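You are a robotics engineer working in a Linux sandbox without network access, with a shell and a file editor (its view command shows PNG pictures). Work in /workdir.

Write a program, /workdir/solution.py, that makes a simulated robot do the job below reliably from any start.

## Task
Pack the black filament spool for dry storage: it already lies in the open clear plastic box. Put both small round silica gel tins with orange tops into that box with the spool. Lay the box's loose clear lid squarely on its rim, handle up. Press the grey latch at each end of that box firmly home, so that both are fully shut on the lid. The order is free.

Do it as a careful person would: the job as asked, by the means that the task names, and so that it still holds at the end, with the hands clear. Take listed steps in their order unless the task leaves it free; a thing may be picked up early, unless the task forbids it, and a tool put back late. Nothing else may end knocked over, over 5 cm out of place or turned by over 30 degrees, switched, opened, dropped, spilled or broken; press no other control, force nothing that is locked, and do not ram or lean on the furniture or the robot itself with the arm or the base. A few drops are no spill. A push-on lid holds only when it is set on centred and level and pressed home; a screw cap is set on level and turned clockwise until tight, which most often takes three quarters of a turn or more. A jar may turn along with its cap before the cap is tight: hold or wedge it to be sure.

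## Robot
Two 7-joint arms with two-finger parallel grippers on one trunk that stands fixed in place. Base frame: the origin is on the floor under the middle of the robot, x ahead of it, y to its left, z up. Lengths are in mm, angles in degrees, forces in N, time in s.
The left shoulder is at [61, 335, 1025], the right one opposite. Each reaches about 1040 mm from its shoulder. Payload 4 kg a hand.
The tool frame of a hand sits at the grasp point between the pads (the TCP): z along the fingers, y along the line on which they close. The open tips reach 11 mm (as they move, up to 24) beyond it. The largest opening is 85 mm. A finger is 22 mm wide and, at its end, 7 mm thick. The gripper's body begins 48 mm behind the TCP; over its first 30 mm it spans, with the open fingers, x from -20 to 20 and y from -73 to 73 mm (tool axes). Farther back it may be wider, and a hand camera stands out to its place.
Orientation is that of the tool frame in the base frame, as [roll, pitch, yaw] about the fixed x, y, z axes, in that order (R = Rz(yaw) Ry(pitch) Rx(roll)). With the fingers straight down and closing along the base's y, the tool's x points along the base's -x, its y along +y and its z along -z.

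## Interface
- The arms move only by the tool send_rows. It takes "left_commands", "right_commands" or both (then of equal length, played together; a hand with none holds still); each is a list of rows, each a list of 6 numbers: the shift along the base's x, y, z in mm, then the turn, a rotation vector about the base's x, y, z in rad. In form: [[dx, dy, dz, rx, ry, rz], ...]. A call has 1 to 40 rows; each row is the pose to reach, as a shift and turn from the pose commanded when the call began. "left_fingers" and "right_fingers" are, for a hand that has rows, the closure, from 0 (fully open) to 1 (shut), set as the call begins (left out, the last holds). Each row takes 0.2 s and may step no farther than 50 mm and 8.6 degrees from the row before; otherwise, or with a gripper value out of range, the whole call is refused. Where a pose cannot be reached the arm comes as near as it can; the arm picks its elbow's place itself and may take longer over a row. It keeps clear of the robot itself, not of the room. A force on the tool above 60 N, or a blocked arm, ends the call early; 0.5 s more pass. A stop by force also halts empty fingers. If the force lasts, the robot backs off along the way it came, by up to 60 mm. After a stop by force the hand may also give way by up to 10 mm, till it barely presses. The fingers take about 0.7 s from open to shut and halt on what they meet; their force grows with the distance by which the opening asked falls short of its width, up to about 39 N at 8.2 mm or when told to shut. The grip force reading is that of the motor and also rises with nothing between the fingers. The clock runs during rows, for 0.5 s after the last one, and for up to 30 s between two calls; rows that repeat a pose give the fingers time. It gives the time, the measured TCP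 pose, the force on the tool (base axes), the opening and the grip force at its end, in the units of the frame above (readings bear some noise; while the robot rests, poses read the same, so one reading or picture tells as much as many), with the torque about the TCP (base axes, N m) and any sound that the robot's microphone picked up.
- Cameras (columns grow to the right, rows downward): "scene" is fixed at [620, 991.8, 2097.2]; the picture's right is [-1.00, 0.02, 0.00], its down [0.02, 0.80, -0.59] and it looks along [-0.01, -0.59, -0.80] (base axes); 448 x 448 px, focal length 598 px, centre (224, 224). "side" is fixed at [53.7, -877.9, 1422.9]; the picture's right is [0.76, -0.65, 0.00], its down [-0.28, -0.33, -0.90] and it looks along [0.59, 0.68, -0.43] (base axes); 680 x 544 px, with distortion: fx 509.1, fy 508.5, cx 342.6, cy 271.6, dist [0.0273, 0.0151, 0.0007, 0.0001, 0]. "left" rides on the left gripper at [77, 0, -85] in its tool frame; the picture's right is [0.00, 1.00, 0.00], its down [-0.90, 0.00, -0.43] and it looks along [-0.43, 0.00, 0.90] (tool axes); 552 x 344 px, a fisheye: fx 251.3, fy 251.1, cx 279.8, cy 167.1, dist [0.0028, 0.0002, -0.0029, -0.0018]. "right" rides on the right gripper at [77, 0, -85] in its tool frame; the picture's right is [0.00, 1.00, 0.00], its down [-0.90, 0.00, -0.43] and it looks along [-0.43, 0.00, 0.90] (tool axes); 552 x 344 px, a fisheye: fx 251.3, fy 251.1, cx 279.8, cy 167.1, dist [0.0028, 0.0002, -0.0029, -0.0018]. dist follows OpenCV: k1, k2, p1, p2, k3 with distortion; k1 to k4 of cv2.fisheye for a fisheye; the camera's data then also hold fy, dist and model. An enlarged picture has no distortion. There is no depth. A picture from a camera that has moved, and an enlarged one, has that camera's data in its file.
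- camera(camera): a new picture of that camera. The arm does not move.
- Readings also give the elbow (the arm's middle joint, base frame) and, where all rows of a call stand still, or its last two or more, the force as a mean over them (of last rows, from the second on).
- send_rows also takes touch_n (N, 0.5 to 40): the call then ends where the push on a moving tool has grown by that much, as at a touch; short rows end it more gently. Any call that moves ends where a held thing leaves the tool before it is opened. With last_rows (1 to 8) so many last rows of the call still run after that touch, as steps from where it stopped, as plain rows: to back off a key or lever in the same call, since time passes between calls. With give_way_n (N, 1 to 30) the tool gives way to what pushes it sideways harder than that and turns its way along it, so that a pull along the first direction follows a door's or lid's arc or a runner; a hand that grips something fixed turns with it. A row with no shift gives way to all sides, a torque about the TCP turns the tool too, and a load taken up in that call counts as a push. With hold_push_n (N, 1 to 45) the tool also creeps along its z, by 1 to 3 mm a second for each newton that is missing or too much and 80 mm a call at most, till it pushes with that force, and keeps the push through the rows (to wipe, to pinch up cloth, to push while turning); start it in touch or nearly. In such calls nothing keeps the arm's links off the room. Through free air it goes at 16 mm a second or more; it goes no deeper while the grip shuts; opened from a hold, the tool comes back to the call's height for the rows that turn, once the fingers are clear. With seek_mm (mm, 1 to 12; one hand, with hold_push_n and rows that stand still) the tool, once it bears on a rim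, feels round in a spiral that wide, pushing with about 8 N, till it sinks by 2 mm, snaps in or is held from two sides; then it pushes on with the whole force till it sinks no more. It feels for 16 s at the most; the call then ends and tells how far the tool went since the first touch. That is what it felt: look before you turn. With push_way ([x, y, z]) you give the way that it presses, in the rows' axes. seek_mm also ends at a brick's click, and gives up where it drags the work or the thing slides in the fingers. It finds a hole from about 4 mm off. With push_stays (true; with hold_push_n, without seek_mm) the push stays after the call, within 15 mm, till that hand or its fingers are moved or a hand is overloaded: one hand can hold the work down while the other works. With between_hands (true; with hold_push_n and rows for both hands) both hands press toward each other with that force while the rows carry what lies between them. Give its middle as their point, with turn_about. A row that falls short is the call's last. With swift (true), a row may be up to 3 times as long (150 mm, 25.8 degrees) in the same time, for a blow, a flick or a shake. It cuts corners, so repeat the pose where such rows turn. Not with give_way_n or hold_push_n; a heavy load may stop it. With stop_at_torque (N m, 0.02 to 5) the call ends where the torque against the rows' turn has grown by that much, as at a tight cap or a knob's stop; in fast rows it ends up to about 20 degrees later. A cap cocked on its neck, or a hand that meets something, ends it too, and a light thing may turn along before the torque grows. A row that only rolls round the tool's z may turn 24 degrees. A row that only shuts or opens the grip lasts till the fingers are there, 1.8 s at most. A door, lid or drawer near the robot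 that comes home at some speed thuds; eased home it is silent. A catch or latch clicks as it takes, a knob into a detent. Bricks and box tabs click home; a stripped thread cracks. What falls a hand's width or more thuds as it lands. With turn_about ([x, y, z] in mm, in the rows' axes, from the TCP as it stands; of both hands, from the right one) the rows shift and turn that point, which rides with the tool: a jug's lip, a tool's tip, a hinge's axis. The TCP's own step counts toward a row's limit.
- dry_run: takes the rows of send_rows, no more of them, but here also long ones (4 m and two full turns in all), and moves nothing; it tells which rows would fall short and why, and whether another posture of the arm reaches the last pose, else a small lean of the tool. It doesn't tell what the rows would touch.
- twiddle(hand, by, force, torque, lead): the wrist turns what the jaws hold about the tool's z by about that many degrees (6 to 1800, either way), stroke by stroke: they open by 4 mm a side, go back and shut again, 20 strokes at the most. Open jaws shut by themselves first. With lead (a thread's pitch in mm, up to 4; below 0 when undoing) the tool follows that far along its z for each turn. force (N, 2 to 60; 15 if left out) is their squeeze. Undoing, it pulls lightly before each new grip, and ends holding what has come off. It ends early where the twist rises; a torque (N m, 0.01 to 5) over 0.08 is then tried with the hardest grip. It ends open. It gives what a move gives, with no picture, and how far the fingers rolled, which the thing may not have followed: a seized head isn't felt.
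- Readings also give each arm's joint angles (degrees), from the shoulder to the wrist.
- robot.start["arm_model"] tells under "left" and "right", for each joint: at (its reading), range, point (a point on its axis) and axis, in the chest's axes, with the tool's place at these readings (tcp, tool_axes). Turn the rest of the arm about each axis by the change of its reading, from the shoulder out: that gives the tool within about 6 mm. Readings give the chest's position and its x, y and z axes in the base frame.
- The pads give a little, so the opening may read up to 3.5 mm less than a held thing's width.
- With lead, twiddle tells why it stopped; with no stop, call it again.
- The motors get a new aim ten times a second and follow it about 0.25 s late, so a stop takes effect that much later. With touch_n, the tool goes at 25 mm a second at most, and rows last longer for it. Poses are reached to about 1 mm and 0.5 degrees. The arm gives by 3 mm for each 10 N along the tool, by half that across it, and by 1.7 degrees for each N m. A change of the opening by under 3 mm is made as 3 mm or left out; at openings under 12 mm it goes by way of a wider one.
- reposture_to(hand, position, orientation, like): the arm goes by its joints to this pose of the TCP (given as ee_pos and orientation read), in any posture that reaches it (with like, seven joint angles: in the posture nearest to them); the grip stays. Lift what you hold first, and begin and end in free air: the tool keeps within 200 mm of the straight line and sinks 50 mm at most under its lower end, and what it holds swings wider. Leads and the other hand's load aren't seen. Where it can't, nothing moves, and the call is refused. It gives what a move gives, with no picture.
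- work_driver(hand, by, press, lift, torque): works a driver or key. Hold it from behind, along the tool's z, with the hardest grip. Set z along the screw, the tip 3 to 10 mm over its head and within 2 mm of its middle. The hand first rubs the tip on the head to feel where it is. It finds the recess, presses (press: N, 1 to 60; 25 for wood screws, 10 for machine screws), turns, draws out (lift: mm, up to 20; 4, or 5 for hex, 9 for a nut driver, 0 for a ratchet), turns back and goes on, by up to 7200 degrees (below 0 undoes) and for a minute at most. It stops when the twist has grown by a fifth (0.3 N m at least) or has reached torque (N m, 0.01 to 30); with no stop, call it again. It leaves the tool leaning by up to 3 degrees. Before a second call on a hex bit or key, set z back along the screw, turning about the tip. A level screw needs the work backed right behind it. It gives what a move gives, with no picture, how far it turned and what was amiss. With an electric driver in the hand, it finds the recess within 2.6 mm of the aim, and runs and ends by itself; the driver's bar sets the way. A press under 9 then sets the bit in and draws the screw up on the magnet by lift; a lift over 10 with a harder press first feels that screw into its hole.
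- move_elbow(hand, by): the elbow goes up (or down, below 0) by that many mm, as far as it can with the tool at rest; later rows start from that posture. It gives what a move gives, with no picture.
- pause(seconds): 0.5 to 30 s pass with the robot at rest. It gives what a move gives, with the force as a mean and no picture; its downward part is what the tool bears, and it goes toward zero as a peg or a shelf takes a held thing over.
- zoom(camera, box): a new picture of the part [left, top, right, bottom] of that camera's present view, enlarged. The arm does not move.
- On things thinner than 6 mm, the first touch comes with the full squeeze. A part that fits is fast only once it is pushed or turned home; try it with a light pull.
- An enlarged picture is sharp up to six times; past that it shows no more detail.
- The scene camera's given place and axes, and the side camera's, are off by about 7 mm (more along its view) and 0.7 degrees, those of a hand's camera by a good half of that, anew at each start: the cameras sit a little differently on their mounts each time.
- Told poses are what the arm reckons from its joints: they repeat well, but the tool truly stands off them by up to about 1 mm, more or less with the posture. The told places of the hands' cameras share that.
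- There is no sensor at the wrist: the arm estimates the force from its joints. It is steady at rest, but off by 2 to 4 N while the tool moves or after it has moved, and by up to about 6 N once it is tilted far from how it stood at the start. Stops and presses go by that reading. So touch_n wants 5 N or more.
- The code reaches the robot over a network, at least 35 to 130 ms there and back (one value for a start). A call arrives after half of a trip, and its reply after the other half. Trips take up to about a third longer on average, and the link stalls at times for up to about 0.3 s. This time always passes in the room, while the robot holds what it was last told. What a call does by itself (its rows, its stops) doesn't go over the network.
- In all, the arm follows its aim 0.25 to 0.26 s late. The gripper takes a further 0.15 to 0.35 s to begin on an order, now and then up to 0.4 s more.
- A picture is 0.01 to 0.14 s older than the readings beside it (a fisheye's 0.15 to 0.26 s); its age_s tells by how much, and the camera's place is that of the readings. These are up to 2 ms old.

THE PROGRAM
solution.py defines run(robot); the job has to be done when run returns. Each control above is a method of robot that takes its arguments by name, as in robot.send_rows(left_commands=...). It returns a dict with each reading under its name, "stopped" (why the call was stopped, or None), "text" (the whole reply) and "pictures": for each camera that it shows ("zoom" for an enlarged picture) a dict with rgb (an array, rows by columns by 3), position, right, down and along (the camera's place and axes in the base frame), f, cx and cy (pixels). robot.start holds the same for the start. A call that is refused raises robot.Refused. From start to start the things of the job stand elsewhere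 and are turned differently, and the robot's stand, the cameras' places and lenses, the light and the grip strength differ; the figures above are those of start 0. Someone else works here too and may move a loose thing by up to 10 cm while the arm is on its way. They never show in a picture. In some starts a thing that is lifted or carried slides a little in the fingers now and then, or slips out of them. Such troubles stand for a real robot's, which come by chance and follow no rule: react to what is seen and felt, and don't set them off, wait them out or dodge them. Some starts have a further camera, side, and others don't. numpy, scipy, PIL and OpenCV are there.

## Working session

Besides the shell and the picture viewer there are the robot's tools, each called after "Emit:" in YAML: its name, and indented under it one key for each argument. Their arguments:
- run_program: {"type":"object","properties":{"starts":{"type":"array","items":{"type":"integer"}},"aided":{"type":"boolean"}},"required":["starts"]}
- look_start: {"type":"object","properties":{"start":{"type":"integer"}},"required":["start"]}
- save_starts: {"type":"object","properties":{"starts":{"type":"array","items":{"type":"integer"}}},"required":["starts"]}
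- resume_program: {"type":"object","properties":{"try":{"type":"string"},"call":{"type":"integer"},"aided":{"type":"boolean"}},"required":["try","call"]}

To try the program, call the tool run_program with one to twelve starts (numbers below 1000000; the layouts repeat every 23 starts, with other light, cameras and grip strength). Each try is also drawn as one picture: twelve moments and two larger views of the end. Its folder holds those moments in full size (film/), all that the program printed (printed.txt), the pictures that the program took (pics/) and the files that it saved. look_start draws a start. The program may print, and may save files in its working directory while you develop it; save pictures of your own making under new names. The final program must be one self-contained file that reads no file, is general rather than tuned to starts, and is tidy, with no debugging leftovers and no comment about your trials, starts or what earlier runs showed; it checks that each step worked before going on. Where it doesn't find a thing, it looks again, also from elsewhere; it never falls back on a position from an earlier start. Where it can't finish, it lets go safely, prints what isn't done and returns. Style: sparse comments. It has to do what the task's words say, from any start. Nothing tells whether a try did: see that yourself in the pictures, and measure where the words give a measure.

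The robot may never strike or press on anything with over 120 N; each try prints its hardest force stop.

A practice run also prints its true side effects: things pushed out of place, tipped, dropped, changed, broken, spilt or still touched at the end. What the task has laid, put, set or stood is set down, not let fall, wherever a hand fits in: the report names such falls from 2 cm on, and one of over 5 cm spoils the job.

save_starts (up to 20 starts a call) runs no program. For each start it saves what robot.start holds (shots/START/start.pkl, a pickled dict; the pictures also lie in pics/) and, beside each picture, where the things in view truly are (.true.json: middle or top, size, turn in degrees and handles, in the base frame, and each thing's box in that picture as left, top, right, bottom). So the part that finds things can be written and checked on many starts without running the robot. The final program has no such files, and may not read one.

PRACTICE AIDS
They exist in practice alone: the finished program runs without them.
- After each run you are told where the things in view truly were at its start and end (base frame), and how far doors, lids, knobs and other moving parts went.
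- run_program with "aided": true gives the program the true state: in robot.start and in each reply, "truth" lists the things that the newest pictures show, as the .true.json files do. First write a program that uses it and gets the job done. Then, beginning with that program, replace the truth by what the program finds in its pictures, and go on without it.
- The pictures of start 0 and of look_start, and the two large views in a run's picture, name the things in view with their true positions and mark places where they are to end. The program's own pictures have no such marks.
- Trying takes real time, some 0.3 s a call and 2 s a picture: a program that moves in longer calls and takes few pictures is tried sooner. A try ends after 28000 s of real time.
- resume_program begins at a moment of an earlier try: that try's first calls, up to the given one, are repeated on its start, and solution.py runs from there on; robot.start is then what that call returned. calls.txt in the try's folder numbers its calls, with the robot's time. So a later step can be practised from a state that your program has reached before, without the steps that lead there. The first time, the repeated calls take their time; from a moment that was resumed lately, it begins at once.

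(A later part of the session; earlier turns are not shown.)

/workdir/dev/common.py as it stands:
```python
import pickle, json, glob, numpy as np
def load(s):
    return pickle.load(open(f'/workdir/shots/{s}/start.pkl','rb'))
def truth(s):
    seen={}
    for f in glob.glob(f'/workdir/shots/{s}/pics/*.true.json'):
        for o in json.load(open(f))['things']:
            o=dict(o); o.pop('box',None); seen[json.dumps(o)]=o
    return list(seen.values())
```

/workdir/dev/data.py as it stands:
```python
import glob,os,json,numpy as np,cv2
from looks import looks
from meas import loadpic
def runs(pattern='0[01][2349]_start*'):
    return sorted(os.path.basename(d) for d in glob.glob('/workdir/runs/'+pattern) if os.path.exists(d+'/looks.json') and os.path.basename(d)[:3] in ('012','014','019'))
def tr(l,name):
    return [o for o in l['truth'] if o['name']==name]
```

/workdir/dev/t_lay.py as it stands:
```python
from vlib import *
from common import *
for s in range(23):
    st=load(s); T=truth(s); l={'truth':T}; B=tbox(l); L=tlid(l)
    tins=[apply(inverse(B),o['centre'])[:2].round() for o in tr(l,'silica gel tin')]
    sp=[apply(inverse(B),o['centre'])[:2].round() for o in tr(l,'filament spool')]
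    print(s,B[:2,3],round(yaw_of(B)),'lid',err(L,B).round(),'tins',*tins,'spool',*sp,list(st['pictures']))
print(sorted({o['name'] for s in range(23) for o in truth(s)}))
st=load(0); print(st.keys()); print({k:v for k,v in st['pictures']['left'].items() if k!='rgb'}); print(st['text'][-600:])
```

```bash
cd /workdir/dev; python3 t_lay.py 2>&1 | head -40; cat vlib.py; cat /workdir/runs/022_start14/log.txt | cut -c1-170 | tail -30
```

```text
0 [800. 100.] 0 lid [ -20. -500.  -90.] tins [-216.  392.] [-219.  175.] spool ['scene', 'right', 'left', 'side']
1 [750. 100.] 0 lid [ -35. -497.  -87.] tins [-220.  350.] [-212.  195.] spool ['scene', 'right', 'left', 'side']
2 [750. 100.] 0 lid [ -20. -500.  -90.] tins [-220.  350.] [-214.  192.] spool ['scene', 'right', 'left', 'side']
3 [750. 100.] 0 lid [ -48. -514.  -95.] tins [-220.  350.] [-214.  223.] spool ['scene', 'right', 'left', 'side']
4 [495. 566.] 45 lid [ -21. -500.  -90.] tins [-220.  350.] [-217.  207.] spool ['scene', 'right', 'left', 'side']
5 [750. 100.] 0 lid [ -20. -500.  -90.] tins [-217.  456.] [-220.  280.] spool ['scene', 'right', 'left', 'side']
6 [750. 100.] 0 lid [ -20. -500.  -90.] tins [-220.  377.] [-220.  280.] spool ['scene', 'right', 'left', 'side']
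7 [750. 100.] 0 lid [ -20. -500.  -90.] tins [-220.  350.] [-218.  227.] spool ['scene', 'right', 'left', 'side']
8 [750. 150.] 0 lid [ -50. -487.  -94.] tins [-220.  350.] [-220.  280.] spool ['scene', 'right', 'left', 'side']
9 [495. 566.] 45 lid [ -21. -500.  -90.] tins [-220.  350.] [-208.  102.] spool ['scene', 'right', 'left', 'side']
10 [800. 150.] 0 lid [ -20. -500.  -90.] tins [-223.  381.] [-212.  162.] spool ['scene', 'right', 'left', 'side']
11 [495. 566.] 45 lid [ -21. -500.  -90.] tins [-209.  171.] [-221.  280.] spool ['scene', 'right', 'left', 'side']
12 [750. 100.] 0 lid [ -20. -500.  -90.] tins [-220.  350.] [-214.  153.] spool ['scene', 'right', 'left', 'side']
13 [750. 150.] 0 lid [ -30. -480.   83.] tins [-220.  350.] [-220.  280.] spool ['scene', 'right', 'left', 'side']
14 [495. 566.] 45 lid [ -21. -500.  -90.] tins [-220.  350.] [-218.  140.] spool ['scene', 'right', 'left', 'side']
15 [750. 100.] 0 lid [ -20. -500.  -90.] tins [-220.  350.] [-222.  222.] spool ['scene', 'right', 'left', 'side']
16 [750. 100.] 0 lid [ -20. -500.  -90.] tins [-220.  350.] [-213.  187.] spool ['scene', 'right', 'left', 'side']
17 [750. 100.] 0 lid [ -20. -500.  -90.] tins [-220.  350.] [-212.  163.] spool ['scene', 'right', 'left', 'side']
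18 [750. 100.] 0 lid [ -20. -500.  -90.] tins [-220.  408.] [-220.  280.] spool ['scene', 'right', 'left', 'side']
19 [750. 100.] 0 lid [ -20. -500.  -90.] tins [-220.  350.] [-208.  202.] spool ['scene', 'right', 'left', 'side']
20 [750. 100.] 0 lid [ -20. -500.  -90.] tins [-218.  159.] [-220.  280.] spool ['scene', 'right', 'left', 'side']
21 [750. 100.] 0 lid [ -20. -500.  -90.] tins [-218.  186.] [-220.  280.] spool ['scene', 'right', 'left', 'side']
22 [750. 100.] 0 lid [ -20. -500.  -90.] tins [-220.  350.] [-212.  203.] spool ['scene', 'right', 'left', 'side']
['low storage box', 'low storage box back latch', 'low storage box front latch', 'low storage box lid', 'low storage box rim', 'silica gel tin']
dict_keys(['stopped', 'text', 't', 'left_ee_pos', 'left_orientation', 'left_ft_force', 'left_moment', 'left_width', 'left_gripper_force', 'left_joint angles', 'left_elbow', 'right_ee_pos', 'right_orientation', 'right_ft_force', 'right_moment', 'right_width', 'right_gripper_force', 'right_joint angles', 'right_elbow', 'chest position', 'chest axes', 'pictures', 'arm_model'])
{'position': array([ 294.2,  272.4, 1292.8]), 'right': array([-0.,  1., -0.]), 'down': array([0.9 , 0.  , 0.43]), 'along': array([ 0.43, -0.  , -0.9 ]), 'f': 251.3, 'cx': 279.8, 'cy': 167.1, 'fy': 251.1, 'dist': array([ 0.,  0., -0., -0.]), 'model': 'fisheye', 'age_s': 0.214}
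0, -0.1, 180.0]
left_ft_force: [0.0, 0.0, 0.0]
left_moment: [0.0, 0.0, 0.0]
left_width: 85.0
left_gripper_force: 0.0
left_joint angles: [9.1, 1.4, -1.3, 75.6, 0.0, 103.1, 169.6]
left_elbow: [71.0, 334.0, 1445.1]
right_ee_pos: [356.6, -119.9, 1198.1]
right_orientation: [180.0, 0.0, 180.0]
right_ft_force: [0.0, 0.0, 0.0]
right_moment: [0.0, 0.0, 0.0]
right_width: 85.0
right_gripper_force: 0.1
right_joint angles: [34.9, 7.6, -0.3, 70.3, 0.0, 102.0, 144.8]
import numpy as np, cv2, itertools, sys, time
from scipy.ndimage import gaussian_filter1d, minimum_filter1d
from scipy.optimize import minimize
from data import *
import os
for n in ('a_geom','c_motion','b_vision'): exec(open(f'/workdir/dev/parts/{n}.py').read())
np.set_printoptions(suppress=True,precision=2,linewidth=160,legacy='1.25')
CAM=np.eye(4); CAM[:3]=np.array([[0,1,0],[-.9035,0,-.4286],[-.4286,0,.9035],[77,0,-85]]).T
OPEN={'tin_high':74,'tin_near':74,'tin_held':47,'tin_across':47,'tin_low':47,'tin_placed':62,'tin_out':62,'box':85,'lid_view':85,'lidded':85}
def mkmount(v):
    m=Mount(3,.3); m.offset=np.array(v,float); return m
def mkview(l,mount=None):
    p=loadpic(l['file']); mount=mount or Mount(3,.3)
    if l['camera'] in('left','right'):
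        return View(p,mount,OPEN.get(l['tag'],0 if l['tag'].startswith('latch') else 24 if l['tag'] in('lid_high','lid_near','lid_released') else 10))
    return View(p,mount)
def tbox(l):
    o=tr(l,'low storage box rim')
    return flat(*o[0]['top'][:2],DESK,o[0]['yaw']) if o else None
def tlid(l):
    o=tr(l,'low storage box lid')
    return flat(*o[0]['centre'][:2],o[0]['centre'][2]-25,o[0]['yaw']) if o else None
def tang(l):
    a={-1:70,1:70}
    for o in l['truth']:
        if 'latch' in o['name']: a[-1 if 'front' in o['name'] else 1]=o['now']
    return a
def err(T,U):
    D=inverse(U)@T; return np.array([D[0,3],D[1,3],yaw_of(D)])
def mvec(M): return np.r_[M[:3,3],Rotation.from_matrix(M[:3,:3]).as_rotvec(degrees=True)]
def overlay(v,blocks,at,sc=1.7,gain=1.3):
    im=cv2.resize(np.clip(v.picture['rgb'][:,:,::-1]*(gain*(0.6+0.4*v.free[...,None])),0,255).astype(np.uint8),None,fx=sc,fy=sc,interpolation=cv2.INTER_CUBIC)
    e=Edges(v,blocks,at,1.0,5)
    for p,w,r in zip(e.pixels,e.weights,e.table[:,10]):
        if w>0:
            r=r/w; c=(0,255,0) if r>.3 else (0,255,255) if r>-.1 else (0,0,255)
            u=((p+.5)*sc).astype(int); im[u[1]-1:u[1]+1,u[0]-1:u[0]+1]=c
    return im
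def show(ims,cols):
    H=max(i.shape[0] for i in ims); W=max(i.shape[1] for i in ims)
    ims=[np.pad(i,((0,H-i.shape[0]),(0,W-i.shape[1]),(0,0))) for i in ims]
    while len(ims)%cols: ims.append(ims[0]*0)
    cv2.imwrite('/workdir/dev/m.png',np.vstack([np.hstack(ims[i:i+cols]) for i in range(0,len(ims),cols)]))
  163 look#17 call 59 find_lid.views left
  163 lid seen <836.0 199.4 740.0 |135.0> 0.55
  163 view left [836 199 740] 30 [<718.6 156.1 1097.7 |20.2> 4.0 None]
  167 look#18 call 62 find_lid.views left
  167 lid fit <835.5 199.1 740.0 |-45.0> [0.55 0.58] 0.61
  167 lid route left 18.9 [34.6 25.1 2.43 97 -99 -35.9 147] [30 -1 0] [<700.7 133.8 1090.0 |-70.5> <700.7 133.8 811.3 |-70.5> <743.7 141.4 786.9 |-70.5> <743.5 141.2 808.
  174 look#19 call 66 lay_lid.carry_lid left
  174 lid seen <836.3 199.3 740.0 |135.0> 0.39
  174 look#20 call 67 carry_lid.follow_box scene
  174 follow 0.74 0.74 8.7
  184 grasp 9.7 <743.5 141.0 787.2 |-70.6> [0.15 0.38 3.4]
  197 look#21 call 74 carry_lid.follow_box scene
  197 follow 0.66 0.66 2.84
  202   >> call 76 [] stopped in row 6 (left hand): the force on the tool changed by as much as was as
  202 touched [0.47 -0.51 10.2] [-0.50 -1.00 -1.00]
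  210 seat 8 [0.77 -0.41 -0.20] 9.7
  218 view left [496 568 980] 30 [<438.3 476.2 1259.4 |58.1> 9.9 None]
  221 look#22 call 83 lid_is_square.views left
  221 view left [496 568 980] -30 [<387.2 571.9 1259.4 |-1.9> 12.4 [-123 20.5 -101 73 7.0 84 28.5]]
  235 look#23 call 86 lid_is_square.views left
  235 lid seen <499.6 568.3 968.0 |45.2> 0.60
  235 lidded <495.7 569.1 740.0 |45.3> [0.54 0.45] <1.8 -3.1 228.0 |-0.1> [0.61 0.59] 4.2
  235 latch route left 15.6 [-123 50 -47.4 68 -28.2 87 104]
  244 latch route right 42.4 [26.2 62 2.02 35.7 -75 58 87]
  252 look#24 call 91 press_latches.follow_box scene
  252 follow 0.47 0.47 2.90
  264   >> call 96 ['heard: click'] None
  268   >> call 97 ['heard: click'] None
  284 press [27.6 20.0] 5.2
  289 cpu 39.1
```

Emit:
look_start:
  start: 13

```text
t: 0.0
left_ee_pos: [369.7, 273.3, 1171.3]
left_orientation: [180.0, 0.1, 180.0]
left_ft_force: [0.0, 0.0, 0.0]
left_moment: [0.0, 0.0, 0.0]
left_width: 85.1
left_gripper_force: 0.1
left_joint angles: [5.5, 0.4, -4.6, 83.2, 0.0, 96.4, 169.9]
left_elbow: [62.9, 334.9, 1445.9]
right_ee_pos: [369.4, -72.1, 1170.9]
right_orientation: [-180.0, 0.0, 179.9]
right_ft_force: [0.0, 0.0, 0.0]
right_moment: [0.0, 0.0, 0.0]
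right_width: 85.1
right_gripper_force: 0.1
right_joint angles: [39.2, 12.6, -0.5, 69.2, 0.1, 98.2, 140.2]
right_elbow: [134.1, -276.0, 1434.9]
chest position: [0.1, 0.0, 1024.8]
chest axes: [[1.0, -0.0002, 0.0], [0.0002, 1.0, 0.0], [0.0, 0.0, 1.0]]
pictures: runs/023_start13/pics/000_scene.png, runs/023_start13/pics/000_right.png, runs/023_start13/pics/000_left.png, runs/023_start13/pics/000_side.png
```

View /workdir/runs/023_start13/pics/000_scene.png

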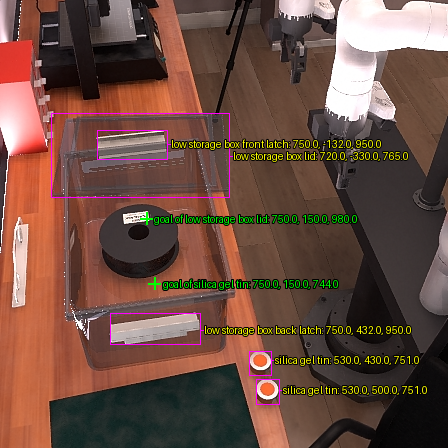

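View /workdir/runs/023_start13/pics/000_side.png

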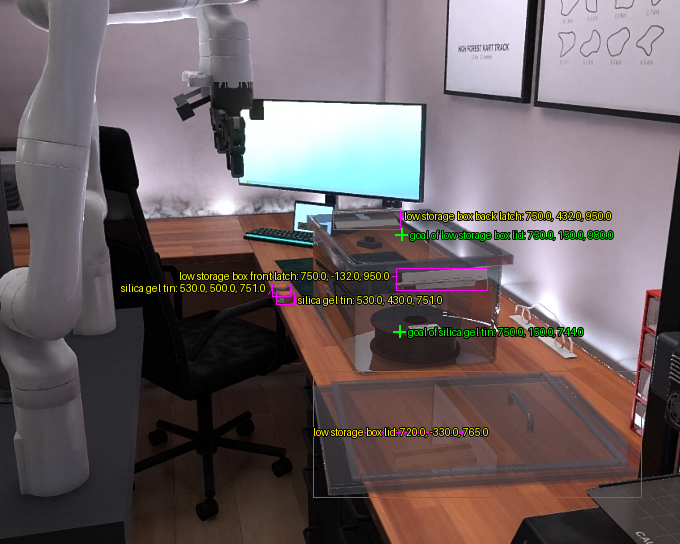

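```bash
cd /workdir/dev; grep -v 'look#' /workdir/runs/022_start11/log.txt | cut -c1-260 | tail -32; echo; grep -v 'look#' /workdir/runs/022_start14/log.txt | cut -c1-220 | head -40; grep -l 'left the' /workdir/runs/*/printed.txt /workdir/runs/*/log.txt /workdir/runs/*/calls.txt 2>/dev/null
```

```text
  180 lid seen <544.4 476.7 740.0 |45.2> 0.36
  180 lid seen <816.3 212.1 740.0 |135.1> 0.44
  180 view left [816 212 740] 0 [<692.8 232.0 1097.7 |-9.2> 4.0 None]
  189 lid seen <835.6 199.7 740.0 |134.9> 0.53
  189 view left [836 200 740] 30 [<718.1 156.5 1097.7 |20.2> 4.0 None]
  194 lid fit <834.5 198.9 740.0 |-45.1> [0.52 0.52] 0.60
  194 lid route left 18.9 [34.4 25.0 2.13 97 -98 -36.0 146] [30 -1 0] [<699.7 133.7 1090.0 |-70.6> <699.7 133.7 811.3 |-70.6> <742.7 141.3 786.9 |-70.6> <742.5 141.1 808.5 |-71.6> <741.3 125.8 808.5 |-71.6> <741.3 125.8 1081.5 |-71.6> <570.5 265.4 1081.5 |-26.
  201 lid seen <835.5 200.3 740.0 |135.2> 0.37
  201 follow 0.76 0.76 0.84
  211 grasp 9.7 <742.9 141.4 786.4 |-70.5> [-1.58 0.95 -0.16]
  224 follow 0.54 0.54 0.68
  229   >> call 89 [] stopped in row 6 (left hand): the force on the tool changed by as much as was as
  229 touched [0.37 -0.33 13.1] [0.40 -2.30 -0.30]
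  238 seat 8 [0.27 -0.83 1.00] 9.9
  245 view left [496 568 980] 30 [<438.5 476.3 1259.4 |58.1> 9.9 None]
  248 view left [496 568 980] -30 [<387.4 572.1 1259.4 |-1.9> 12.4 [-123 20.5 -101 73 6.9 84 28.6]]
  248 PRINT The left arm could not change its posture: it found no way there; nothing moved.
  248 lid route left 12.6 None [30 1 0] [<561.1 432.6 1090.0 |-161.0> <561.1 432.6 1044.1 |-161.0> <553.6 475.7 1019.9 |-161.0> <553.8 475.5 1041.5 |-162.0> <553.5 476.3 1042.3 |-161.7> <553.5 476.3 1042.3 |-161.7> <553.5 476.3 1042.3 |-161.7> <553.5 476.3 104
  255 follow 0.59 0.59 3.1
  262 grasp 9.9 <553.8 476.0 1018.2 |-161.1> [0.98 -2.95 2.08]
  266 follow 0.55 0.57 24.6
  269   >> call 106 [] stopped in row 6 (left hand): the force on the tool changed by as much as was as
  269 touched [0.17 -0.03 9.7] [-1.00 -2.60 -1.00]
  278 seat 8 [0.67 0.47 1.10] 9.9
  286 view left [496 568 980] 30 [<438.5 476.3 1259.4 |58.1> 10.1 None]
  292 view left [496 568 980] -30 [<447.9 570.1 1215.9 |-1.9> 14.5 [-73 15.6 -49.5 65 3.6 89 28.9]]
  304 lid seen <490.6 570.8 968.0 |46.0> 0.58
  304 lidded <395.2 564.7 740.0 |134.7> [-0.12 0.48] <-63.0 -72.5 228.0 |-88.9> [0.58 0.61] 489
  304 PRINT The lid is out of reach.
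  304 PRINT The lid is out of reach.
  304 PRINT Not done: the lid does not lie squarely on the box, and the latches are open.
  304 cpu 31.7

    0 box seen <503.8 543.8 740.0 |44.7> 0.70
    0 view left [504 544 980] 0 [<460.3 523.4 1275.9 |25.1> 5.3 None]
    9 box seen <495.4 566.8 740.0 |44.9> 0.79
    9 view left [495 567 980] -45 [<449.4 580.9 1215.9 |-17.0> 10.4 None]
   13 view left [495 567 980] 45 [<481.3 520.9 1215.9 |73.0> 8.1 None]
   17 box fit left <495.8 566.2 740.0 |45.0> [0.79 0.73 0.77] [0.74 0.58 0.73] {-1: 70, 1: 70}
   17 tins [[[245 514] 0.29] [[941 466] 0.10]]
   17 tins [[[94 661] 0.32] [[244 514] 0.31]]
   17 tins [[[95 660] 0.33] [[245 514] 0.26]]
   17 tin route left 10.5 None [[<97.2 660.2 766.9 |-172.5> 10.0] [<374.2 619.3 770.9 |180.0> 10.0]]
   26 follow 0.81 0.81 1.95
   29 tins [[[93 659] 0.55]]
   35 grasp 47.7 <95.7 659.5 766.8 |-172.3> [0.73 -0.18 0.91]
   42 follow 0.78 0.78 3.1
   48   >> call 18 [] stopped in row 7 (left hand): the force on the tool changed by as much as was as
   48 placed 46.4 [1.82 0.34 5.8] [-0.20 0.00 1.10]
   53 view left [496 566 980] 0 [<453.4 543.8 1275.9 |27.9> 5.4 None]
   61 box seen <497.1 566.4 740.0 |44.9> 0.79
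   61 box fit left <497.0 566.7 740.0 |44.8> [0.79] [0.75] {-1: 70, 1: 70}
   61 tins [[[373 622] 0.46] [[244 514] 0.32]]
   61 tin route right 77 [67 38.1 1.47 66 -42.1 38.1 56] [[<245.6 504.8 766.1 |97.5> 50] [<350.1 398.2 766.1 |90.0> 50]]
   72 follow 0.81 0.81 1.75
   76 tins [[[243 515] 0.58]]
   84 grasp 47.7 <243.9 506.2 766.4 |97.5> [1.95 1.27 -0.13]
   90 placed 47.7 [0.04 -0.24 0.03] [1.90 -0.20 1.40]
   96 view left [497 567 980] 0 [<401.1 516.0 1259.4 |27.8> 5.5 None]
   98 box seen <497.8 567.7 740.0 |44.9> 0.77
   98 box fit left <497.9 567.7 740.0 |45.0> [0.77] [0.73] {-1: 70, 1: 70}
   98 tins [[[374 622] 0.46] [[350 404] 0.24]]
   98 tin route left 37.3 [-35.6 14.9 -72 108 -136 -97 43.8] [[<350.1 396.1 767.4 |90.0> 40.0] [<409.6 689.0 776.5 |90.0> 30.0]]
   98 park right [<403.5 -334.3 1190.0 |0.0> 533 None]
  118 follow 0.82 0.82 1.96
  121 tins [[[351 405] 0.57]]
  128 grasp 0.00 <350.7 397.2 767.6 |90.0> [0.23 0.31 1.14]
  130 PRINT The left hand missed its grip.
  136 view left [498 568 980] 0 [<402.0 516.9 1259.4 |27.9> 10.8 [-105 29.2 -127 81 -135 -92 143]]
  143 box seen <495.5 568.0 740.0 |45.0> 0.78
  143 box fit left <495.5 568.3 740.0 |45.0> [0.78] [0.75] {-1: 70, 1: 70}
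  143 tins [[[372 623] 0.45] [[352 449] 0.28]]
  143 PRINT A tin is out of reach.
/workdir/runs/012_start2/printed.txt
/workdir/runs/014_start12/printed.txt
/workdir/runs/014_start14/printed.txt
/workdir/runs/014_start9/printed.txt
/workdir/runs/019_start9/printed.txt
/workdir/runs/014_start12/log.txt
/workdir/runs/014_start14/log.txt
/workdir/runs/014_start9/log.txt
/workdir/runs/019_start9/log.txt
```

```bash
cd /workdir/dev; cat t_latchpic.py; cat e_rev.py | head -80; ls /workdir/runs/022_start11; head -20 /workdir/runs/022_start11/calls.txt
```

```text
from sino import *
ims=[]
for run in ('019_start2','019_start8','019_start12'):
    for l in looks(run):
        if l['camera']=='left' and l['tag'] in('latch_high','latch_shut_high','latch_shut','latch_near'):
            v=mkview(l,mount(run,'left')); b=tbox(l); an=tang(l)
            if b is None: continue
            F=b@latch_frame(1,an[1]); U=np.arange(-110,110,.5); W=np.arange(-15,70,.5)
            P=np.stack(np.broadcast_arrays(U[None,:],0 if an[1]>30 else -2,W[::-1,None]),-1)
            im=sample(v.picture['rgb'],v.project(apply(F,P)))[:,:,::-1].copy()
            for u in range(-100,101,10):
                for w in range(-10,70,10): im[int((70-w)*2)-1,int((u+110)*2)]=(0,255,0)
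            ims.append(im)
show(ims,4)
def lever(slope, swing, along, flip, depth=8):
    n = np.array([0, np.sin(np.radians(slope)), np.cos(np.radians(slope))])
    d = np.cos(np.radians(swing)) * np.array([0, n[2], -n[1]]) + np.sin(np.radians(swing)) * np.array([1.0, 0, 0])
    T = np.eye(4); T[:3, 1] = flip * n; T[:3, 2] = d; T[:3, 0] = np.cross(flip * n, d)
    T[:3, 3] = np.array([along, HANDLE_Y, HANDLE_Z]) - depth * d
    return T
def run(robot):
    np.set_printoptions(suppress=True, precision=1, legacy='1.25')
    R = Arm(robot, 'right'); E = Eyes(robot)
    def st(tag, cam='side'):
        r = robot.camera(camera=cam); E.take(r, '')
        o = E.lid_raw
        print('#', tag, 'lid', o['centre'], o['yaw'], o['tilt'], o['handles'], o['foot_top_z'], 'tcp', R.at[:3, 3], 'F', R.force, 'w', R.width)
    ob = Obstacles(flat(750, 150, DESK, 0))
    mirror = flat(0, 2 * HANDLE_Y, 0, 180)
    first = True
    for slope, depth, grip in ((34, -6, 0), (34, -6, 8), (37, -2, 8), (33, -8, 8), (42, 2, 8)):
        st('before')
        picks = [E.lid @ mirror @ lever(slope, 0, 0, flip, depth) for flip in (1, -1)]
        if first:
            route = R.best_route([Route([raised(p @ pose((0, 0, -50)), 1050), p @ pose((0, 0, -50)), p], k=k) for k, p in enumerate(picks)], ob)
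            R.begin(route, 18); first = False
        pick = picks[route.k]
        near = pick @ pose((0, 0, -50))
        R.move(near, rest=2, opening=18, step=25)
        hit = R.move(pick, step=8, touch=6, rest=1)
        print('# at', hit, R.at[:3, 3] - pick[:3, 3], R.force)
        r = robot.send_rows(right_commands=[[0] * 6] * 7, right_fingers=closure(grip)); R.read(r)
        base = R.aim
        R.move(shifted(base, 90 * UP), step=15, rest=4); st(f'{slope} {depth} {r["right_gripper_force"]}')
        R.move(shifted(base, (-60, 0, 200)), shifted(base, (0, 0, 90)), step=20, rest=10); st('  shaken')
        robot.camera(camera='right')
        R.move(base, step=15, rest=1); R.grip(18); R.move(near, step=20)
calls.txt
film
film.png
log.txt
looks.json
pics
printed.txt
solution.py
1 0.1 s camera
2 8.4 s send_rows
3 8.5 s camera
4 12.7 s send_rows
5 12.8 s camera
6 18.8 s reposture_to
7 20.2 s send_rows
8 24.6 s send_rows
9 24.7 s camera
10 37.6 s reposture_to
11 39.2 s send_rows
12 39.3 s camera
13 42.8 s send_rows
14 42.9 s camera
15 46.5 s send_rows
16 48.9 s send_rows
17 49.9 s send_rows
18 57.1 s send_rows
19 57.2 s camera
20 61.0 s send_rows
```

```bash
cd /workdir; for d in 012_start2 014_start12 014_start14 014_start9 019_start9; do echo == $d; grep -n -B3 -A6 'left the' runs/$d/log.txt 2>/dev/null | cut -c1-220 | head -24; done; grep -n -B3 -A6 'left the' runs/012_start2/printed.txt | cut -c1-250 | head -30
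```

```text
== 012_start2
== 014_start12
46-  tool [ 629.4 -442.6  805.2] 9.9
47-look lid_up right box [750. 100.] 0.0 lid [670.0, -411.0, 980.0] -50.0 51 tins [[726.0, 226.0, 755.0], [824.0, 201.0, 755.0]] {-1: 70.0, 1: 70.0}
48-look lid_middle right box [751. 102.] 0.0 lid [677.0, -247.0, 982.0] -22.0 73 tins [[726.0, 228.0, 755.0], [825.0, 203.0, 755.0]] {-1: 63.8, 1: 70.0}
49:   >> 137.4 ['stopped in row 6 (right hand): the held thing left the tool; the commanded pose is now t
50:TROUBLE the right arm stopped short: stopped in row 6 (right hand): the held thing left the tool; the commanded pose is now the measured one
51-view right [ 553. -265. 1315.] 4.0 False [-28.5  14.4 -55.5  52.8  19.3  89.2 -10.1]
52-look lid_view right box [750. 103.] 0.0 lid [802.0, -355.0, 765.0] -71.0 0 tins [[726.0, 229.0, 755.0], [825.0, 204.0, 755.0]] {-1: 51.6, 1: 70.0}
53-view right [ 704. -433. 1098.] 4.0 False [-42.8  46.5 -60.7  52.3  21.6  74.7  38.2]
54-look lid_view right box [750. 103.] 0.0 lid [802.0, -355.0, 765.0] -71.0 0 tins [[726.0, 229.0, 755.0], [825.0, 204.0, 755.0]] {-1: 51.6, 1: 70.0}
55-lid route right 16.74031952423973 None 35 0 [[661.0, -428.0, 1090.0], [721.0, -428.0, 839.0], [721.0, -428.0, 784.0], [721.0, -428.0, 806.0], [701.0, -498.0, 806.0], [701.0, -498.0, 1079.0], [655.0, -289.0, 1079.0], [
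56-look lid_high right box [750. 103.] 0.0 lid [802.0, -355.0, 765.0] -71.0 0 tins [[726.0, 229.0, 755.0], [825.0, 204.0, 755.0]] {-1: 51.6, 1: 70.0}
--
75-look lid_gripped right box [757. 141.] 2.0 lid [709.0, -441.0, 765.0] -43.0 0 tins [[728.0, 265.0, 755.0], [828.0, 244.0, 755.0]] {-1: 40.5, 1: 70.0}
76-look lid_lifted right box [757. 141.] 2.0 lid [708.0, -441.0, 783.0] -43.0 1 tins [[728.0, 265.0, 755.0], [828.0, 244.0, 755.0]] {-1: 40.5, 1: 70.0}
77-  tool [ 669.2 -541.6  803.5] 9.9
78:   >> 193.9 ['stopped in row 10 (right hand): the held thing left the tool; the commanded pose is now 
79:TROUBLE the right arm stopped short: stopped in row 10 (right hand): the held thing left the tool; the commanded pose is now the measured one
80-view right [ 661. -433. 1134.] 0.0 False [-29.2  34.7 -44.3  53.   28.3  83.1 -14.8]
81-look lid_view right box [757. 141.] 2.0 lid [555.0, -467.0, 765.0] -16.0 0 tins [[728.0, 265.0, 755.0], [828.0, 244.0, 755.0]] {-1: 40.5, 1: 70.0}
82-view right [ 511. -487. 1116.] 0.0 False [-69.7  25.9 -66.5  78.6  14.5  75.4  31.7]
83-look lid_view right box [757. 141.] 2.0 lid [555.0, -467.0, 765.0] -16.0 0 tins [[728.0, 265.0, 755.0], [828.0, 244.0, 755.0]] {-1: 40.5, 1: 70.0}
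84-lid route right 14.462903937152952 None 45 0 [[507.0, -576.0, 1090.0], [565.0, -574.0, 838.0], [565.0, -574.0, 783.0], [565.0, -574.0, 805.0], [546.0, -574.0, 805.0], [546.0, -574.0, 1078.0], [586.0, -293.0, 1078.0], 
85-look lid_high right box [757. 141.] 2.0 lid [555.0, -467.0, 765.0] -16.0 0 tins [[728.0, 265.0, 755.0], [828.0, 244.0, 755.0]] {-1: 40.5, 1: 70.0}
--
== 014_start14
21-look tin_near left box [495. 566.] 45.0 lid [834.0, 198.0, 765.0] -45.0 0 tins [[373.0, 619.0, 755.0], [242.0, 511.0, 751.0]] {-1: 70.0, 1: 70.0}
22-grip 47.1 [245.  502.2 764.2] [0.2  0.04 0.63]
23-look tin_held left box [495. 566.] 45.0 lid [834.0, 198.0, 765.0] -45.0 0 tins [[373.0, 619.0, 755.0], [249.0, 490.0, 765.0]] {-1: 70.0, 1: 70.0}
24:   >> 86.1 ['heard: thud, thud', 'stopped in row 11 (left hand): the held thing left the tool; the co
25-width 30.4 [287.4 398.3 965. ]
26-look tin_lost left box [495. 566.] 45.0 lid [834.0, 198.0, 765.0] -45.0 0 tins [[373.0, 619.0, 755.0], [370.0, 176.0, 31.0]] {-1: 70.0, 1: 70.0}
27:TROUBLE the left arm stopped short: stopped in row 11 (left hand): the held thing left the tool; the commanded pose is now the measured one
28-TROUBLE no way to reach a tin
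29-TROUBLE no way to reach a tin
30-TROUBLE no way to reach a tin
31-TROUBLE no way to reach a tin
32-view left [ 711.  220. 1098.] 4.0 False [ 20.1  27.9  18.7  68.6 -13.1  55.6   8.9]
33-look lid_view left box [495. 566.] 45.0 lid [834.0, 198.0, 765.0] -45.0 0 tins [[373.0, 619.0, 755.0], [549.0, 65.0, 11.0]] {-1: 70.0, 1: 70.0}
--
41-look lid_gripped left box [495. 566.] 45.0 lid [834.0, 198.0, 765.0] -45.0 0 tins [[373.0, 619.0, 755.0], [549.0, 65.0, 11.0]] {-1: 70.0, 1: 70.0}
42-look lid_lifted left box [495. 566.] 45.0 lid [832.0, 198.0, 777.0] -44.0 3 tins [[373.0, 619.0, 755.0], [549.0, 65.0, 11.0]] {-1: 70.0, 1: 70.0}
43-  tool [793.3  97.5 805.7] 10.1
44:   >> 143.6 ['stopped in row 5 (left hand): the held thing left the tool; the commanded pose is now th
45:TROUBLE the left arm stopped short: stopped in row 5 (left hand): the held thing left the tool; the commanded pose is now the measured one
46-view left [ 709.  220. 1110.] 4.0 False [ 20.2  27.4  18.8  66.9 -12.6  57.8   8.6]
47-look lid_view left box [495. 566.] 45.0 lid [822.0, 183.0, 765.0] -45.0 0 tins [[373.0, 619.0, 755.0], [549.0, 65.0, 11.0]] {-1: 70.0, 1: 70.0}
48-view left [ 712.  123. 1098.] 4.0 False [ 41.3  42.7  35.7  45.4  -2.5  76.3 -46.7]
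49-look lid_view left box [495. 566.] 45.0 lid [822.0, 183.0, 765.0] -45.0 0 tins [[373.0, 619.0, 755.0], [549.0, 65.0, 11.0]] {-1: 70.0, 1: 70.0}
50-lid route left 6.3585401533089385 None 35 0 [[758.0, 58.0, 1090.0], [782.0, 82.0, 839.0], [782.0, 82.0, 784.0], [782.0, 82.0, 806.0], [781.0, 67.0, 806.0], [781.0, 67.0, 1079.0], [611.0, 262.0, 1079.0], [596.0, 526.0,
== 014_start9
39-look lid_lifted left box [495. 566.] 45.0 lid [834.0, 198.0, 783.0] -45.0 2 tins [[371.0, 619.0, 755.0], [458.0, 679.0, 755.0]] {-1: 70.0, 1: 70.0}
40-  tool [793.2  96.7 805.8] 10.0
41-look lid_up left box [495. 566.] 45.0 lid [774.0, 131.0, 979.0] -3.0 50 tins [[371.0, 619.0, 755.0], [458.0, 679.0, 755.0]] {-1: 70.0, 1: 70.0}
42:   >> 137.9 ['stopped in row 18 (left hand): the held thing left the tool; the commanded pose is now t
43:TROUBLE the left arm stopped short: stopped in row 18 (left hand): the held thing left the tool; the commanded pose is now the measured one
44-   >> 138.8 ['heard: click']
45-view left [ 584.  184. 1278.] 8.0 False [29.3  4.1 15.9 73.9 -2.8 60.8  2.2]
46-look lid_view left box [491. 572.] 45.0 lid [848.0, 288.0, 765.0] -26.0 0 tins [[367.0, 625.0, 755.0], [453.0, 685.0, 755.0]] {-1: 0.2, 1: 70.0}
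47-view left [ 748.  213. 1098.] 4.0 False [ 28.8  44.1  26.4  40.6   3.8  78.3 -49.4]
48-look lid_view left box [491. 572.] 45.0 lid [848.0, 288.0, 765.0] -26.0 0 tins [[367.0, 625.0, 755.0], [453.0, 685.0, 755.0]] {-1: 0.2, 1: 70.0}
49-TROUBLE the lid is out of reach
== 019_start9
9-look tin_near left box [495. 566.] 45.0 lid [834.0, 198.0, 765.0] -45.0 0 tins [[92.0, 658.0, 751.0], [276.0, 491.0, 751.0]] {-1: 70.0, 1: 70.0}
10-grip 46.4 [ 94.  658.1 767.4] [ 2.08 -1.09 -1.22]
11-look tin_held left box [495. 566.] 45.0 lid [834.0, 198.0, 765.0] -45.0 0 tins [[92.0, 658.0, 763.0], [276.0, 491.0, 751.0]] {-1: 70.0, 1: 70.0}
12:   >> 42.8 ['stopped in row 5 (left hand): the held thing left the tool; the commanded pose is now th
13-width 35.6 [ 94.2 657.9 876. ]
14-look tin_lost left box [495. 566.] 45.0 lid [834.0, 198.0, 765.0] -45.0 0 tins [[101.0, 647.0, 751.0], [276.0, 491.0, 751.0]] {-1: 70.0, 1: 70.0}
15:TROUBLE the left arm stopped short: stopped in row 5 (left hand): the held thing left the tool; the commanded pose is now the measured one
16-tin route left 14.149550631130605 None [([103.0, 647.0, 767.0], 180, 10), ([373.0, 619.0, 771.0], 180, 10)]
17-look tin_high left box [495. 566.] 45.0 lid [834.0, 198.0, 765.0] -45.0 0 tins [[101.0, 647.0, 751.0], [276.0, 491.0, 751.0]] {-1: 70.0, 1: 70.0}
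18-look tin_near left box [495. 566.] 45.0 lid [834.0, 198.0, 765.0] -45.0 0 tins [[101.0, 647.0, 751.0], [276.0, 491.0, 751.0]] {-1: 70.0, 1: 70.0}
19-grip 46.4 [103.2 646.6 767.2] [ 0.37 -2.28  1.34]
20-look tin_held left box [495. 566.] 45.0 lid [834.0, 198.0, 765.0] -45.0 0 tins [[100.0, 647.0, 763.0], [276.0, 491.0, 751.0]] {-1: 70.0, 1: 70.0}
21-look tin_across left box [495. 566.] 45.0 lid [834.0, 198.0, 765.0] -45.0 0 tins [[419.0, 619.0, 1024.0], [276.0, 491.0, 751.0]] {-1: 70.0, 1: 70.0}
44-look lid_gripped right box [750. 100.] 0.0 lid [731.0, -400.0, 765.0] -90.0 0 tins [[725.0, 224.0, 755.0], [825.0, 199.0, 755.0]] {-1: 70.0, 1: 70.0}
45-look lid_lifted right box [750. 100.] 0.0 lid [730.0, -400.0, 785.0] -90.0 1 tins [[725.0, 224.0, 755.0], [825.0, 199.0, 755.0]] {-1: 70.0, 1: 70.0}
46-  tool [ 629.1 -442.7  805.8] 9.9
47:   >> 129.0 stopped in row 9 (right hand): the held thing left the tool; the commanded pose is now the measured one ['stopped in row 9 (right hand): the held thing left the tool; the commanded pose is now the measured one'] ["right joints allow a 
48:TROUBLE the right arm stopped short: stopped in row 9 (right hand): the held thing left the tool; the commanded pose is now the measured one
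49-view right [ 682. -395. 1136.] 1.2566045719118222 False [-24.   37.4 -45.3  48.2  30.6  85.3 -14.2]
50-look lid_view right box [750. 100.] 0.0 lid [700.0, -416.0, 765.0] -90.0 0 tins [[725.0, 224.0, 755.0], [825.0, 199.0, 755.0]] {-1: 70.0, 1: 70.0}
51-view right [ 660. -442. 1116.] 0.0 False [-38.5  42.7 -58.5  48.6  27.6  87.4  29.3]
52-look lid_view right box [750. 100.] 0.0 lid [700.0, -416.0, 765.0] -90.0 0 tins [[725.0, 224.0, 755.0], [825.0, 199.0, 755.0]] {-1: 70.0, 1: 70.0}
53-lid route right 6.416666666666666 None 40 0 [[540.0, -457.0, 1090.0], [600.0, -457.0, 838.0], [600.0, -457.0, 783.0], [600.0, -457.0, 805.0], [580.0, -457.0, 805.0], [580.0, -457.0, 1063.0], [586.0, -281.0, 1063.0], [791.0, 0.0, 1063.0], [791.0, 0
54-look lid_high right box [750. 100.] 0.0 lid [700.0, -416.0, 765.0] -90.0 0 tins [[725.0, 224.0, 755.0], [825.0, 199.0, 755.0]] {-1: 70.0, 1: 70.0}
```

```bash
cd /workdir/dev; for s in 9 10 0; do echo == $s; grep -v 'look#' /workdir/runs/022_start$s/log.txt | cut -c1-200 | sed -n '/touched/,$p' | head -40; done
```

```text
== 9
  207 touched [-0.23 -1.34 3.0] [0.90 -5.0 -2.10]
  216 seat 8 [-0.63 -1.34 1.40] 10.0
  223 view left [495 564 980] 30 [<437.0 472.3 1259.4 |57.9> 10.1 [-35.5 -0.06 -32.2 75 23.6 88 -52]]
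  229 view left [495 564 980] -30 [<386.3 568.2 1259.4 |-2.1> 4.0 None]
  232 lid seen <514.3 543.1 968.0 |45.0> 0.57
  232 lidded <491.3 564.5 740.0 |45.1> [0.54 0.40] <1.2 -31.8 228.0 |-0.1> [0.56 0.57] 32.1
  232 lid route left 14.8 [45.1 57 69 63 9.2 89 -18.8] [30 -1 0] [<579.9 408.2 1090.0 |19.5> <579.9 408.2 1043.3 |19.5> <572.3 451.2 1018.9 |19.5> <572.5 451.0 1040.5 |18.5> <549.3 472.7 1040.5 |18.6>
  241 follow 0.52 0.52 8.4
  248 grasp 0.00 <572.4 451.1 1018.7 |19.6> [2.37 -2.82 3.2]
  250 PRINT The left hand missed its grip.
  254 lid route left 8.2 None [30 -1 0] [<579.9 408.2 1090.0 |19.5> <579.9 408.2 1043.3 |19.5> <572.3 451.2 1018.9 |19.5> <572.5 451.0 1040.5 |18.5> <549.3 472.7 1040.5 |18.6> <549.3 472.7 1040.5 |18.
  255 follow 0.51 0.39 193
  263 grasp 0.00 <572.6 451.1 1019.0 |19.6> [0.35 -4.5 1.90]
  265 PRINT The left hand missed its grip.
  268 lid route left 8.2 None [30 -1 0] [<579.9 408.2 1090.0 |19.5> <579.9 408.2 1043.3 |19.5> <572.3 451.2 1018.9 |19.5> <572.5 451.0 1040.5 |18.5> <549.3 472.7 1040.5 |18.6> <549.3 472.7 1040.5 |18.
  270 follow 0.52 0.52 8.3
  277 grasp 0.00 <572.2 451.1 1018.7 |19.6> [1.83 -3.2 4.4]
  279 PRINT The left hand missed its grip.
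  283 lid route left 8.2 None [30 -1 0] [<579.9 408.2 1090.0 |19.5> <579.9 408.2 1043.3 |19.5> <572.3 451.2 1018.9 |19.5> <572.5 451.0 1040.5 |18.5> <549.3 472.7 1040.5 |18.6> <549.3 472.7 1040.5 |18.
  284 follow 0.52 0.52 8.4
  291 grasp 0.00 <572.3 450.6 1019.0 |19.6> [0.91 -3.6 1.77]
  294 PRINT The left hand missed its grip.
  297 lid route left 8.2 None [30 -1 0] [<579.9 408.2 1090.0 |19.5> <579.9 408.2 1043.3 |19.5> <572.3 451.2 1018.9 |19.5> <572.5 451.0 1040.5 |18.5> <549.3 472.7 1040.5 |18.6> <549.3 472.7 1040.5 |18.
  298 follow 0.52 0.52 8.5
  306 grasp 0.00 <572.3 450.9 1019.0 |19.5> [2.63 -1.95 0.61]
  308 PRINT The left hand missed its grip.
  311 lid route left 8.2 None [30 -1 0] [<579.9 408.2 1090.0 |19.5> <579.9 408.2 1043.3 |19.5> <572.3 451.2 1018.9 |19.5> <572.5 451.0 1040.5 |18.5> <549.3 472.7 1040.5 |18.6> <549.3 472.7 1040.5 |18.
  313 follow 0.52 0.37 194
  320 grasp 0.00 <572.1 451.2 1018.4 |19.6> [1.64 -3.1 2.63]
  322 PRINT The left hand missed its grip.
  326 lid route left 8.2 None [30 -1 0] [<579.9 408.2 1090.0 |19.5> <579.9 408.2 1043.3 |19.5> <572.3 451.2 1018.9 |19.5> <572.5 451.0 1040.5 |18.5> <549.3 472.7 1040.5 |18.6> <549.3 472.7 1040.5 |18.
  327 follow 0.51 0.40 194
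  334 grasp 0.00 <572.2 451.1 1019.0 |19.6> [3.1 -3.3 2.89]
  337 PRINT The left hand missed its grip.
  340 PRINT Not done: the lid does not lie squarely on the box, and the latches are open.
  340 cpu 36.5
== 10
  170 touched [0.38 0.07 -0.02] [-0.83 1.36 2.29]
  179 seat 8 [0.88 -1.23 0.58] 9.6
  186 view left [799 150 980] 30 [<641.7 104.0 1230.7 |16.4> 8.0 None]
  186 park right [<503.2 -334.2 1190.0 |0.0> 381 None]
  194 view left [799 150 980] -30 [<680.3 263.6 1230.7 |-43.6> 8.0 None]
  197 lid seen <799.3 151.2 968.0 |0.3> 0.55
  197 lidded <800.8 147.4 740.0 |0.5> [0.52 0.53] <-1.5 3.6 228.0 |-0.3> [0.49 0.55] 5.2
  197 latch route left 37.9 [-0.29 53 74 71 -106 92 93]
  205 latch route right 14.8 None
  209 follow 0.42 0.43 513
  221   >> call 87 ['heard: click'] None
  225   >> call 88 ['heard: click'] None
  246   >> call 105 [] stopped in row 3 (left hand): the arm was blocked (hand on something outside); t
  246 press [18.1 33.5] -5.6
  250 lid route right 5.1 None [20 -1 0] [<760.0 4.6 1090.0 |-17.0> <760.0 4.6 1043.8 |-17.0> <776.9 44.5 1019.0 |-17.0> <776.9 44.3 1040.5 |-17.6> <779.0 40.6 1040.5 |-17.3> <779.0 40.6 1040.5 |-17.3
  250 park left [<384.5 444.4 1190.0 |0.0> 411 [-59 -1.68 -33.9 82 -5.1 90 24.6]]
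  261 follow 0.18 0.39 533
  268 grasp 9.6 <777.9 41.6 1013.5 |-17.0> [-2.36 -3.5 2.66]
  270 PRINT The right arm fell short of its goal.
  273   >> call 118 [] stopped in row 3 (right hand): the arm was blocked; the commanded pose is now th
  273 PRINT While backing off, the right arm stopped: stopped in row 3 (right hand): the arm was blocked; the commanded pose is now the measured one.
  273 view left [801 147 980] 30 [<558.8 77.1 1142.3 |16.2> 16.0 None]
  273 park right [<503.2 -334.2 1190.0 |0.0> 382 None]
  275   >> call 119 [] stopped in row 3 (right hand): the arm was blocked; the commanded pose is now th
  275 PRINT The right arm stopped: stopped in row 3 (right hand): the arm was blocked; the commanded pose is now the measured one.
  277   >> call 120 [] stopped in row 4 (right hand): the arm was blocked; the commanded pose is now th
  277 PRINT While backing off, the right arm stopped: stopped in row 4 (right hand): the arm was blocked; the commanded pose is now the measured one.
  277 view left [801 147 980] 30 [<558.8 77.1 1142.3 |16.2> 16.0 None]
  277 park right [<503.2 -334.2 1190.0 |0.0> 382 None]
  278   >> call 121 [] stopped in row 3 (right hand): the arm was blocked; the commanded pose is now th
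  278 PRINT The right arm stopped: stopped in row 3 (right hand): the arm was blocked; the commanded pose is now the measured one.
  280   >> call 122 [] stopped in row 4 (right hand): the arm was blocked; the commanded pose is now th
  280 PRINT While backing off, the right arm stopped: stopped in row 4 (right hand): the arm was blocked; the commanded pose is now the measured one.
  280 view left [801 147 980] 30 [<558.8 77.1 1142.3 |16.2> 16.0 None]
  280 park right [<503.2 -334.2 1190.0 |0.0> 382 None]
  282   >> call 123 [] stopped in row 3 (right hand): the arm was blocked; the commanded pose is now th
  282 PRINT The right arm stopped: stopped in row 3 (right hand): the arm was blocked; the commanded pose is now the measured one.
  284   >> call 124 [] stopped in row 4 (right hand): the arm was blocked; the commanded pose is now th
  284 PRINT While backing off, the right arm stopped: stopped in row 4 (right hand): the arm was blocked; the commanded pose is now the measured one.
  284 PRINT Not done: the latches are not both shut.
== 0
  172 touched [-0.38 0.25 11.8] [-1.00 -1.00 -5.6]
  181 seat 8 [0.22 -1.25 0.30] 9.4
  190 view right [799 101 980] 30 [<718.5 -42.5 1230.7 |60.6> 9.5 None]
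  195 view right [799 101 980] -30 [<634.9 98.9 1230.7 |0.6> 16.3 [55 40.8 25.1 27.9 9.3 81 -38.9]]
  206 lid seen <797.6 103.9 968.0 |0.0> 0.51
  206 lidded <800.5 101.5 740.0 |0.0> [0.61 0.49] <-2.1 -0.9 228.0 |0.3> [0.57 0.48] 4.1
  206 latch route left 36.0 [0.11 43.0 55 76 -92 77 95]
  215 latch route right 10.7 None
  219 follow 0.64 0.64 2.02
  232   >> call 88 ['heard: click'] None
  236   >> call 89 ['heard: click'] None
  255 press [17.1 32.1] -3.6
  260 lid route right 4.0 None [20 -1 0] [<759.4 -45.9 1090.0 |-16.8> <759.4 -45.9 1043.8 |-16.8> <776.3 -5.9 1019.0 |-16.8> <776.3 -6.2 1040.5 |-17.5> <777.7 -5.1 1040.5 |-17.8> <777.7 -5.1 1040.5 |-
  260 park left [<400.9 335.3 1190.0 |-60.0> 373 None]
  268 follow 0.19 0.42 448
  268 PRINT The box was moved.
  270 view right [779 103 980] 30 [<700.7 -40.8 1230.7 |61.4> 8.0 None]
  274 view right [779 103 980] -30 [<615.0 99.3 1230.7 |1.4> 8.0 None]
  277 lid seen <801.9 101.3 968.0 |0.4> 0.44
  277 lidded <811.7 80.4 740.0 |179.6> [0.27 0.38] <12.5 -19.4 228.0 |-178.7> [0.46 0.40] 29.7
  277 lid route right 4.1 None [20 -1 180] [<761.9 -47.0 1090.0 |-16.3> <761.9 -47.0 1043.8 |-16.3> <778.3 -6.9 1019.0 |-16.3> <778.3 -7.1 1040.5 |-16.9> <788.2 -26.1 1040.5 |-18.3> <788.2 -26.1 1040.
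  282 follow 0.42 0.42 1.07
  289 grasp 9.4 <778.4 -8.0 1016.3 |-16.6> [-0.42 -3.0 0.06]
  292 PRINT The right arm fell short of its goal.
  300 PRINT While backing off, the right arm fell short of its goal.
  300 view right [812 80 980] 30 [<727.1 -60.4 1230.7 |59.0> 11.3 None]
  304 view right [812 80 980] -30 [<647.5 83.3 1230.7 |-1.0> 8.5 None]
  307 lid seen <800.5 95.7 968.0 |0.4> 0.46
  307 lidded <805.4 81.2 740.0 |179.3> [0.22 0.35] <5.8 -14.5 228.0 |-178.8> [0.57 0.44] 21.3
  307 lid route right 8.2 None [30 1 180] [<752.1 -46.1 1090.0 |155.0> <752.1 -46.1 1043.3 |155.0> <776.8 -10.1 1018.9 |155.0> <776.8 -10.4 1040.5 |154.0> <780.1 -24.5 1040.5 |152.8> <780.1 -24.5 1040
  316 follow 0.42 0.42 8.3
  323 grasp 10.1 <777.8 -10.2 1017.2 |154.9> [-0.49 1.43 -0.36]
  326 PRINT The right arm fell short of its goal.
  335 PRINT While backing off, the right arm fell short of its goal.
  335 view right [805 81 980] 30 [<721.4 -59.9 1230.7 |59.2> 8.0 None]
  340 view right [805 81 980] -30 [<641.1 83.4 1230.7 |-0.8> 16.4 [55 39.8 25.3 29.9 9.6 80 -39.1]]
  354 lid seen <799.7 100.7 968.0 |0.1> 0.43
  354 lidded <794.2 80.8 740.0 |177.4> [0.22 0.38] <-3.3 -17.9 228.0 |-176.9> [0.55 0.39] 32.2
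  354 lid route right 21.7 None [50 -1 180] [<735.0 -29.8 1090.0 |-41.0> <735.0 -29.8 1039.9 |-41.0> <773.1 -5.6 1018.4 |-41.0> <773.1 -5.8 1040.2 |-42.7> <763.4 -22.0 1040.2 |-45.8> <763.4 -22.0 1040
  360 follow 0.42 0.41 9.7
```

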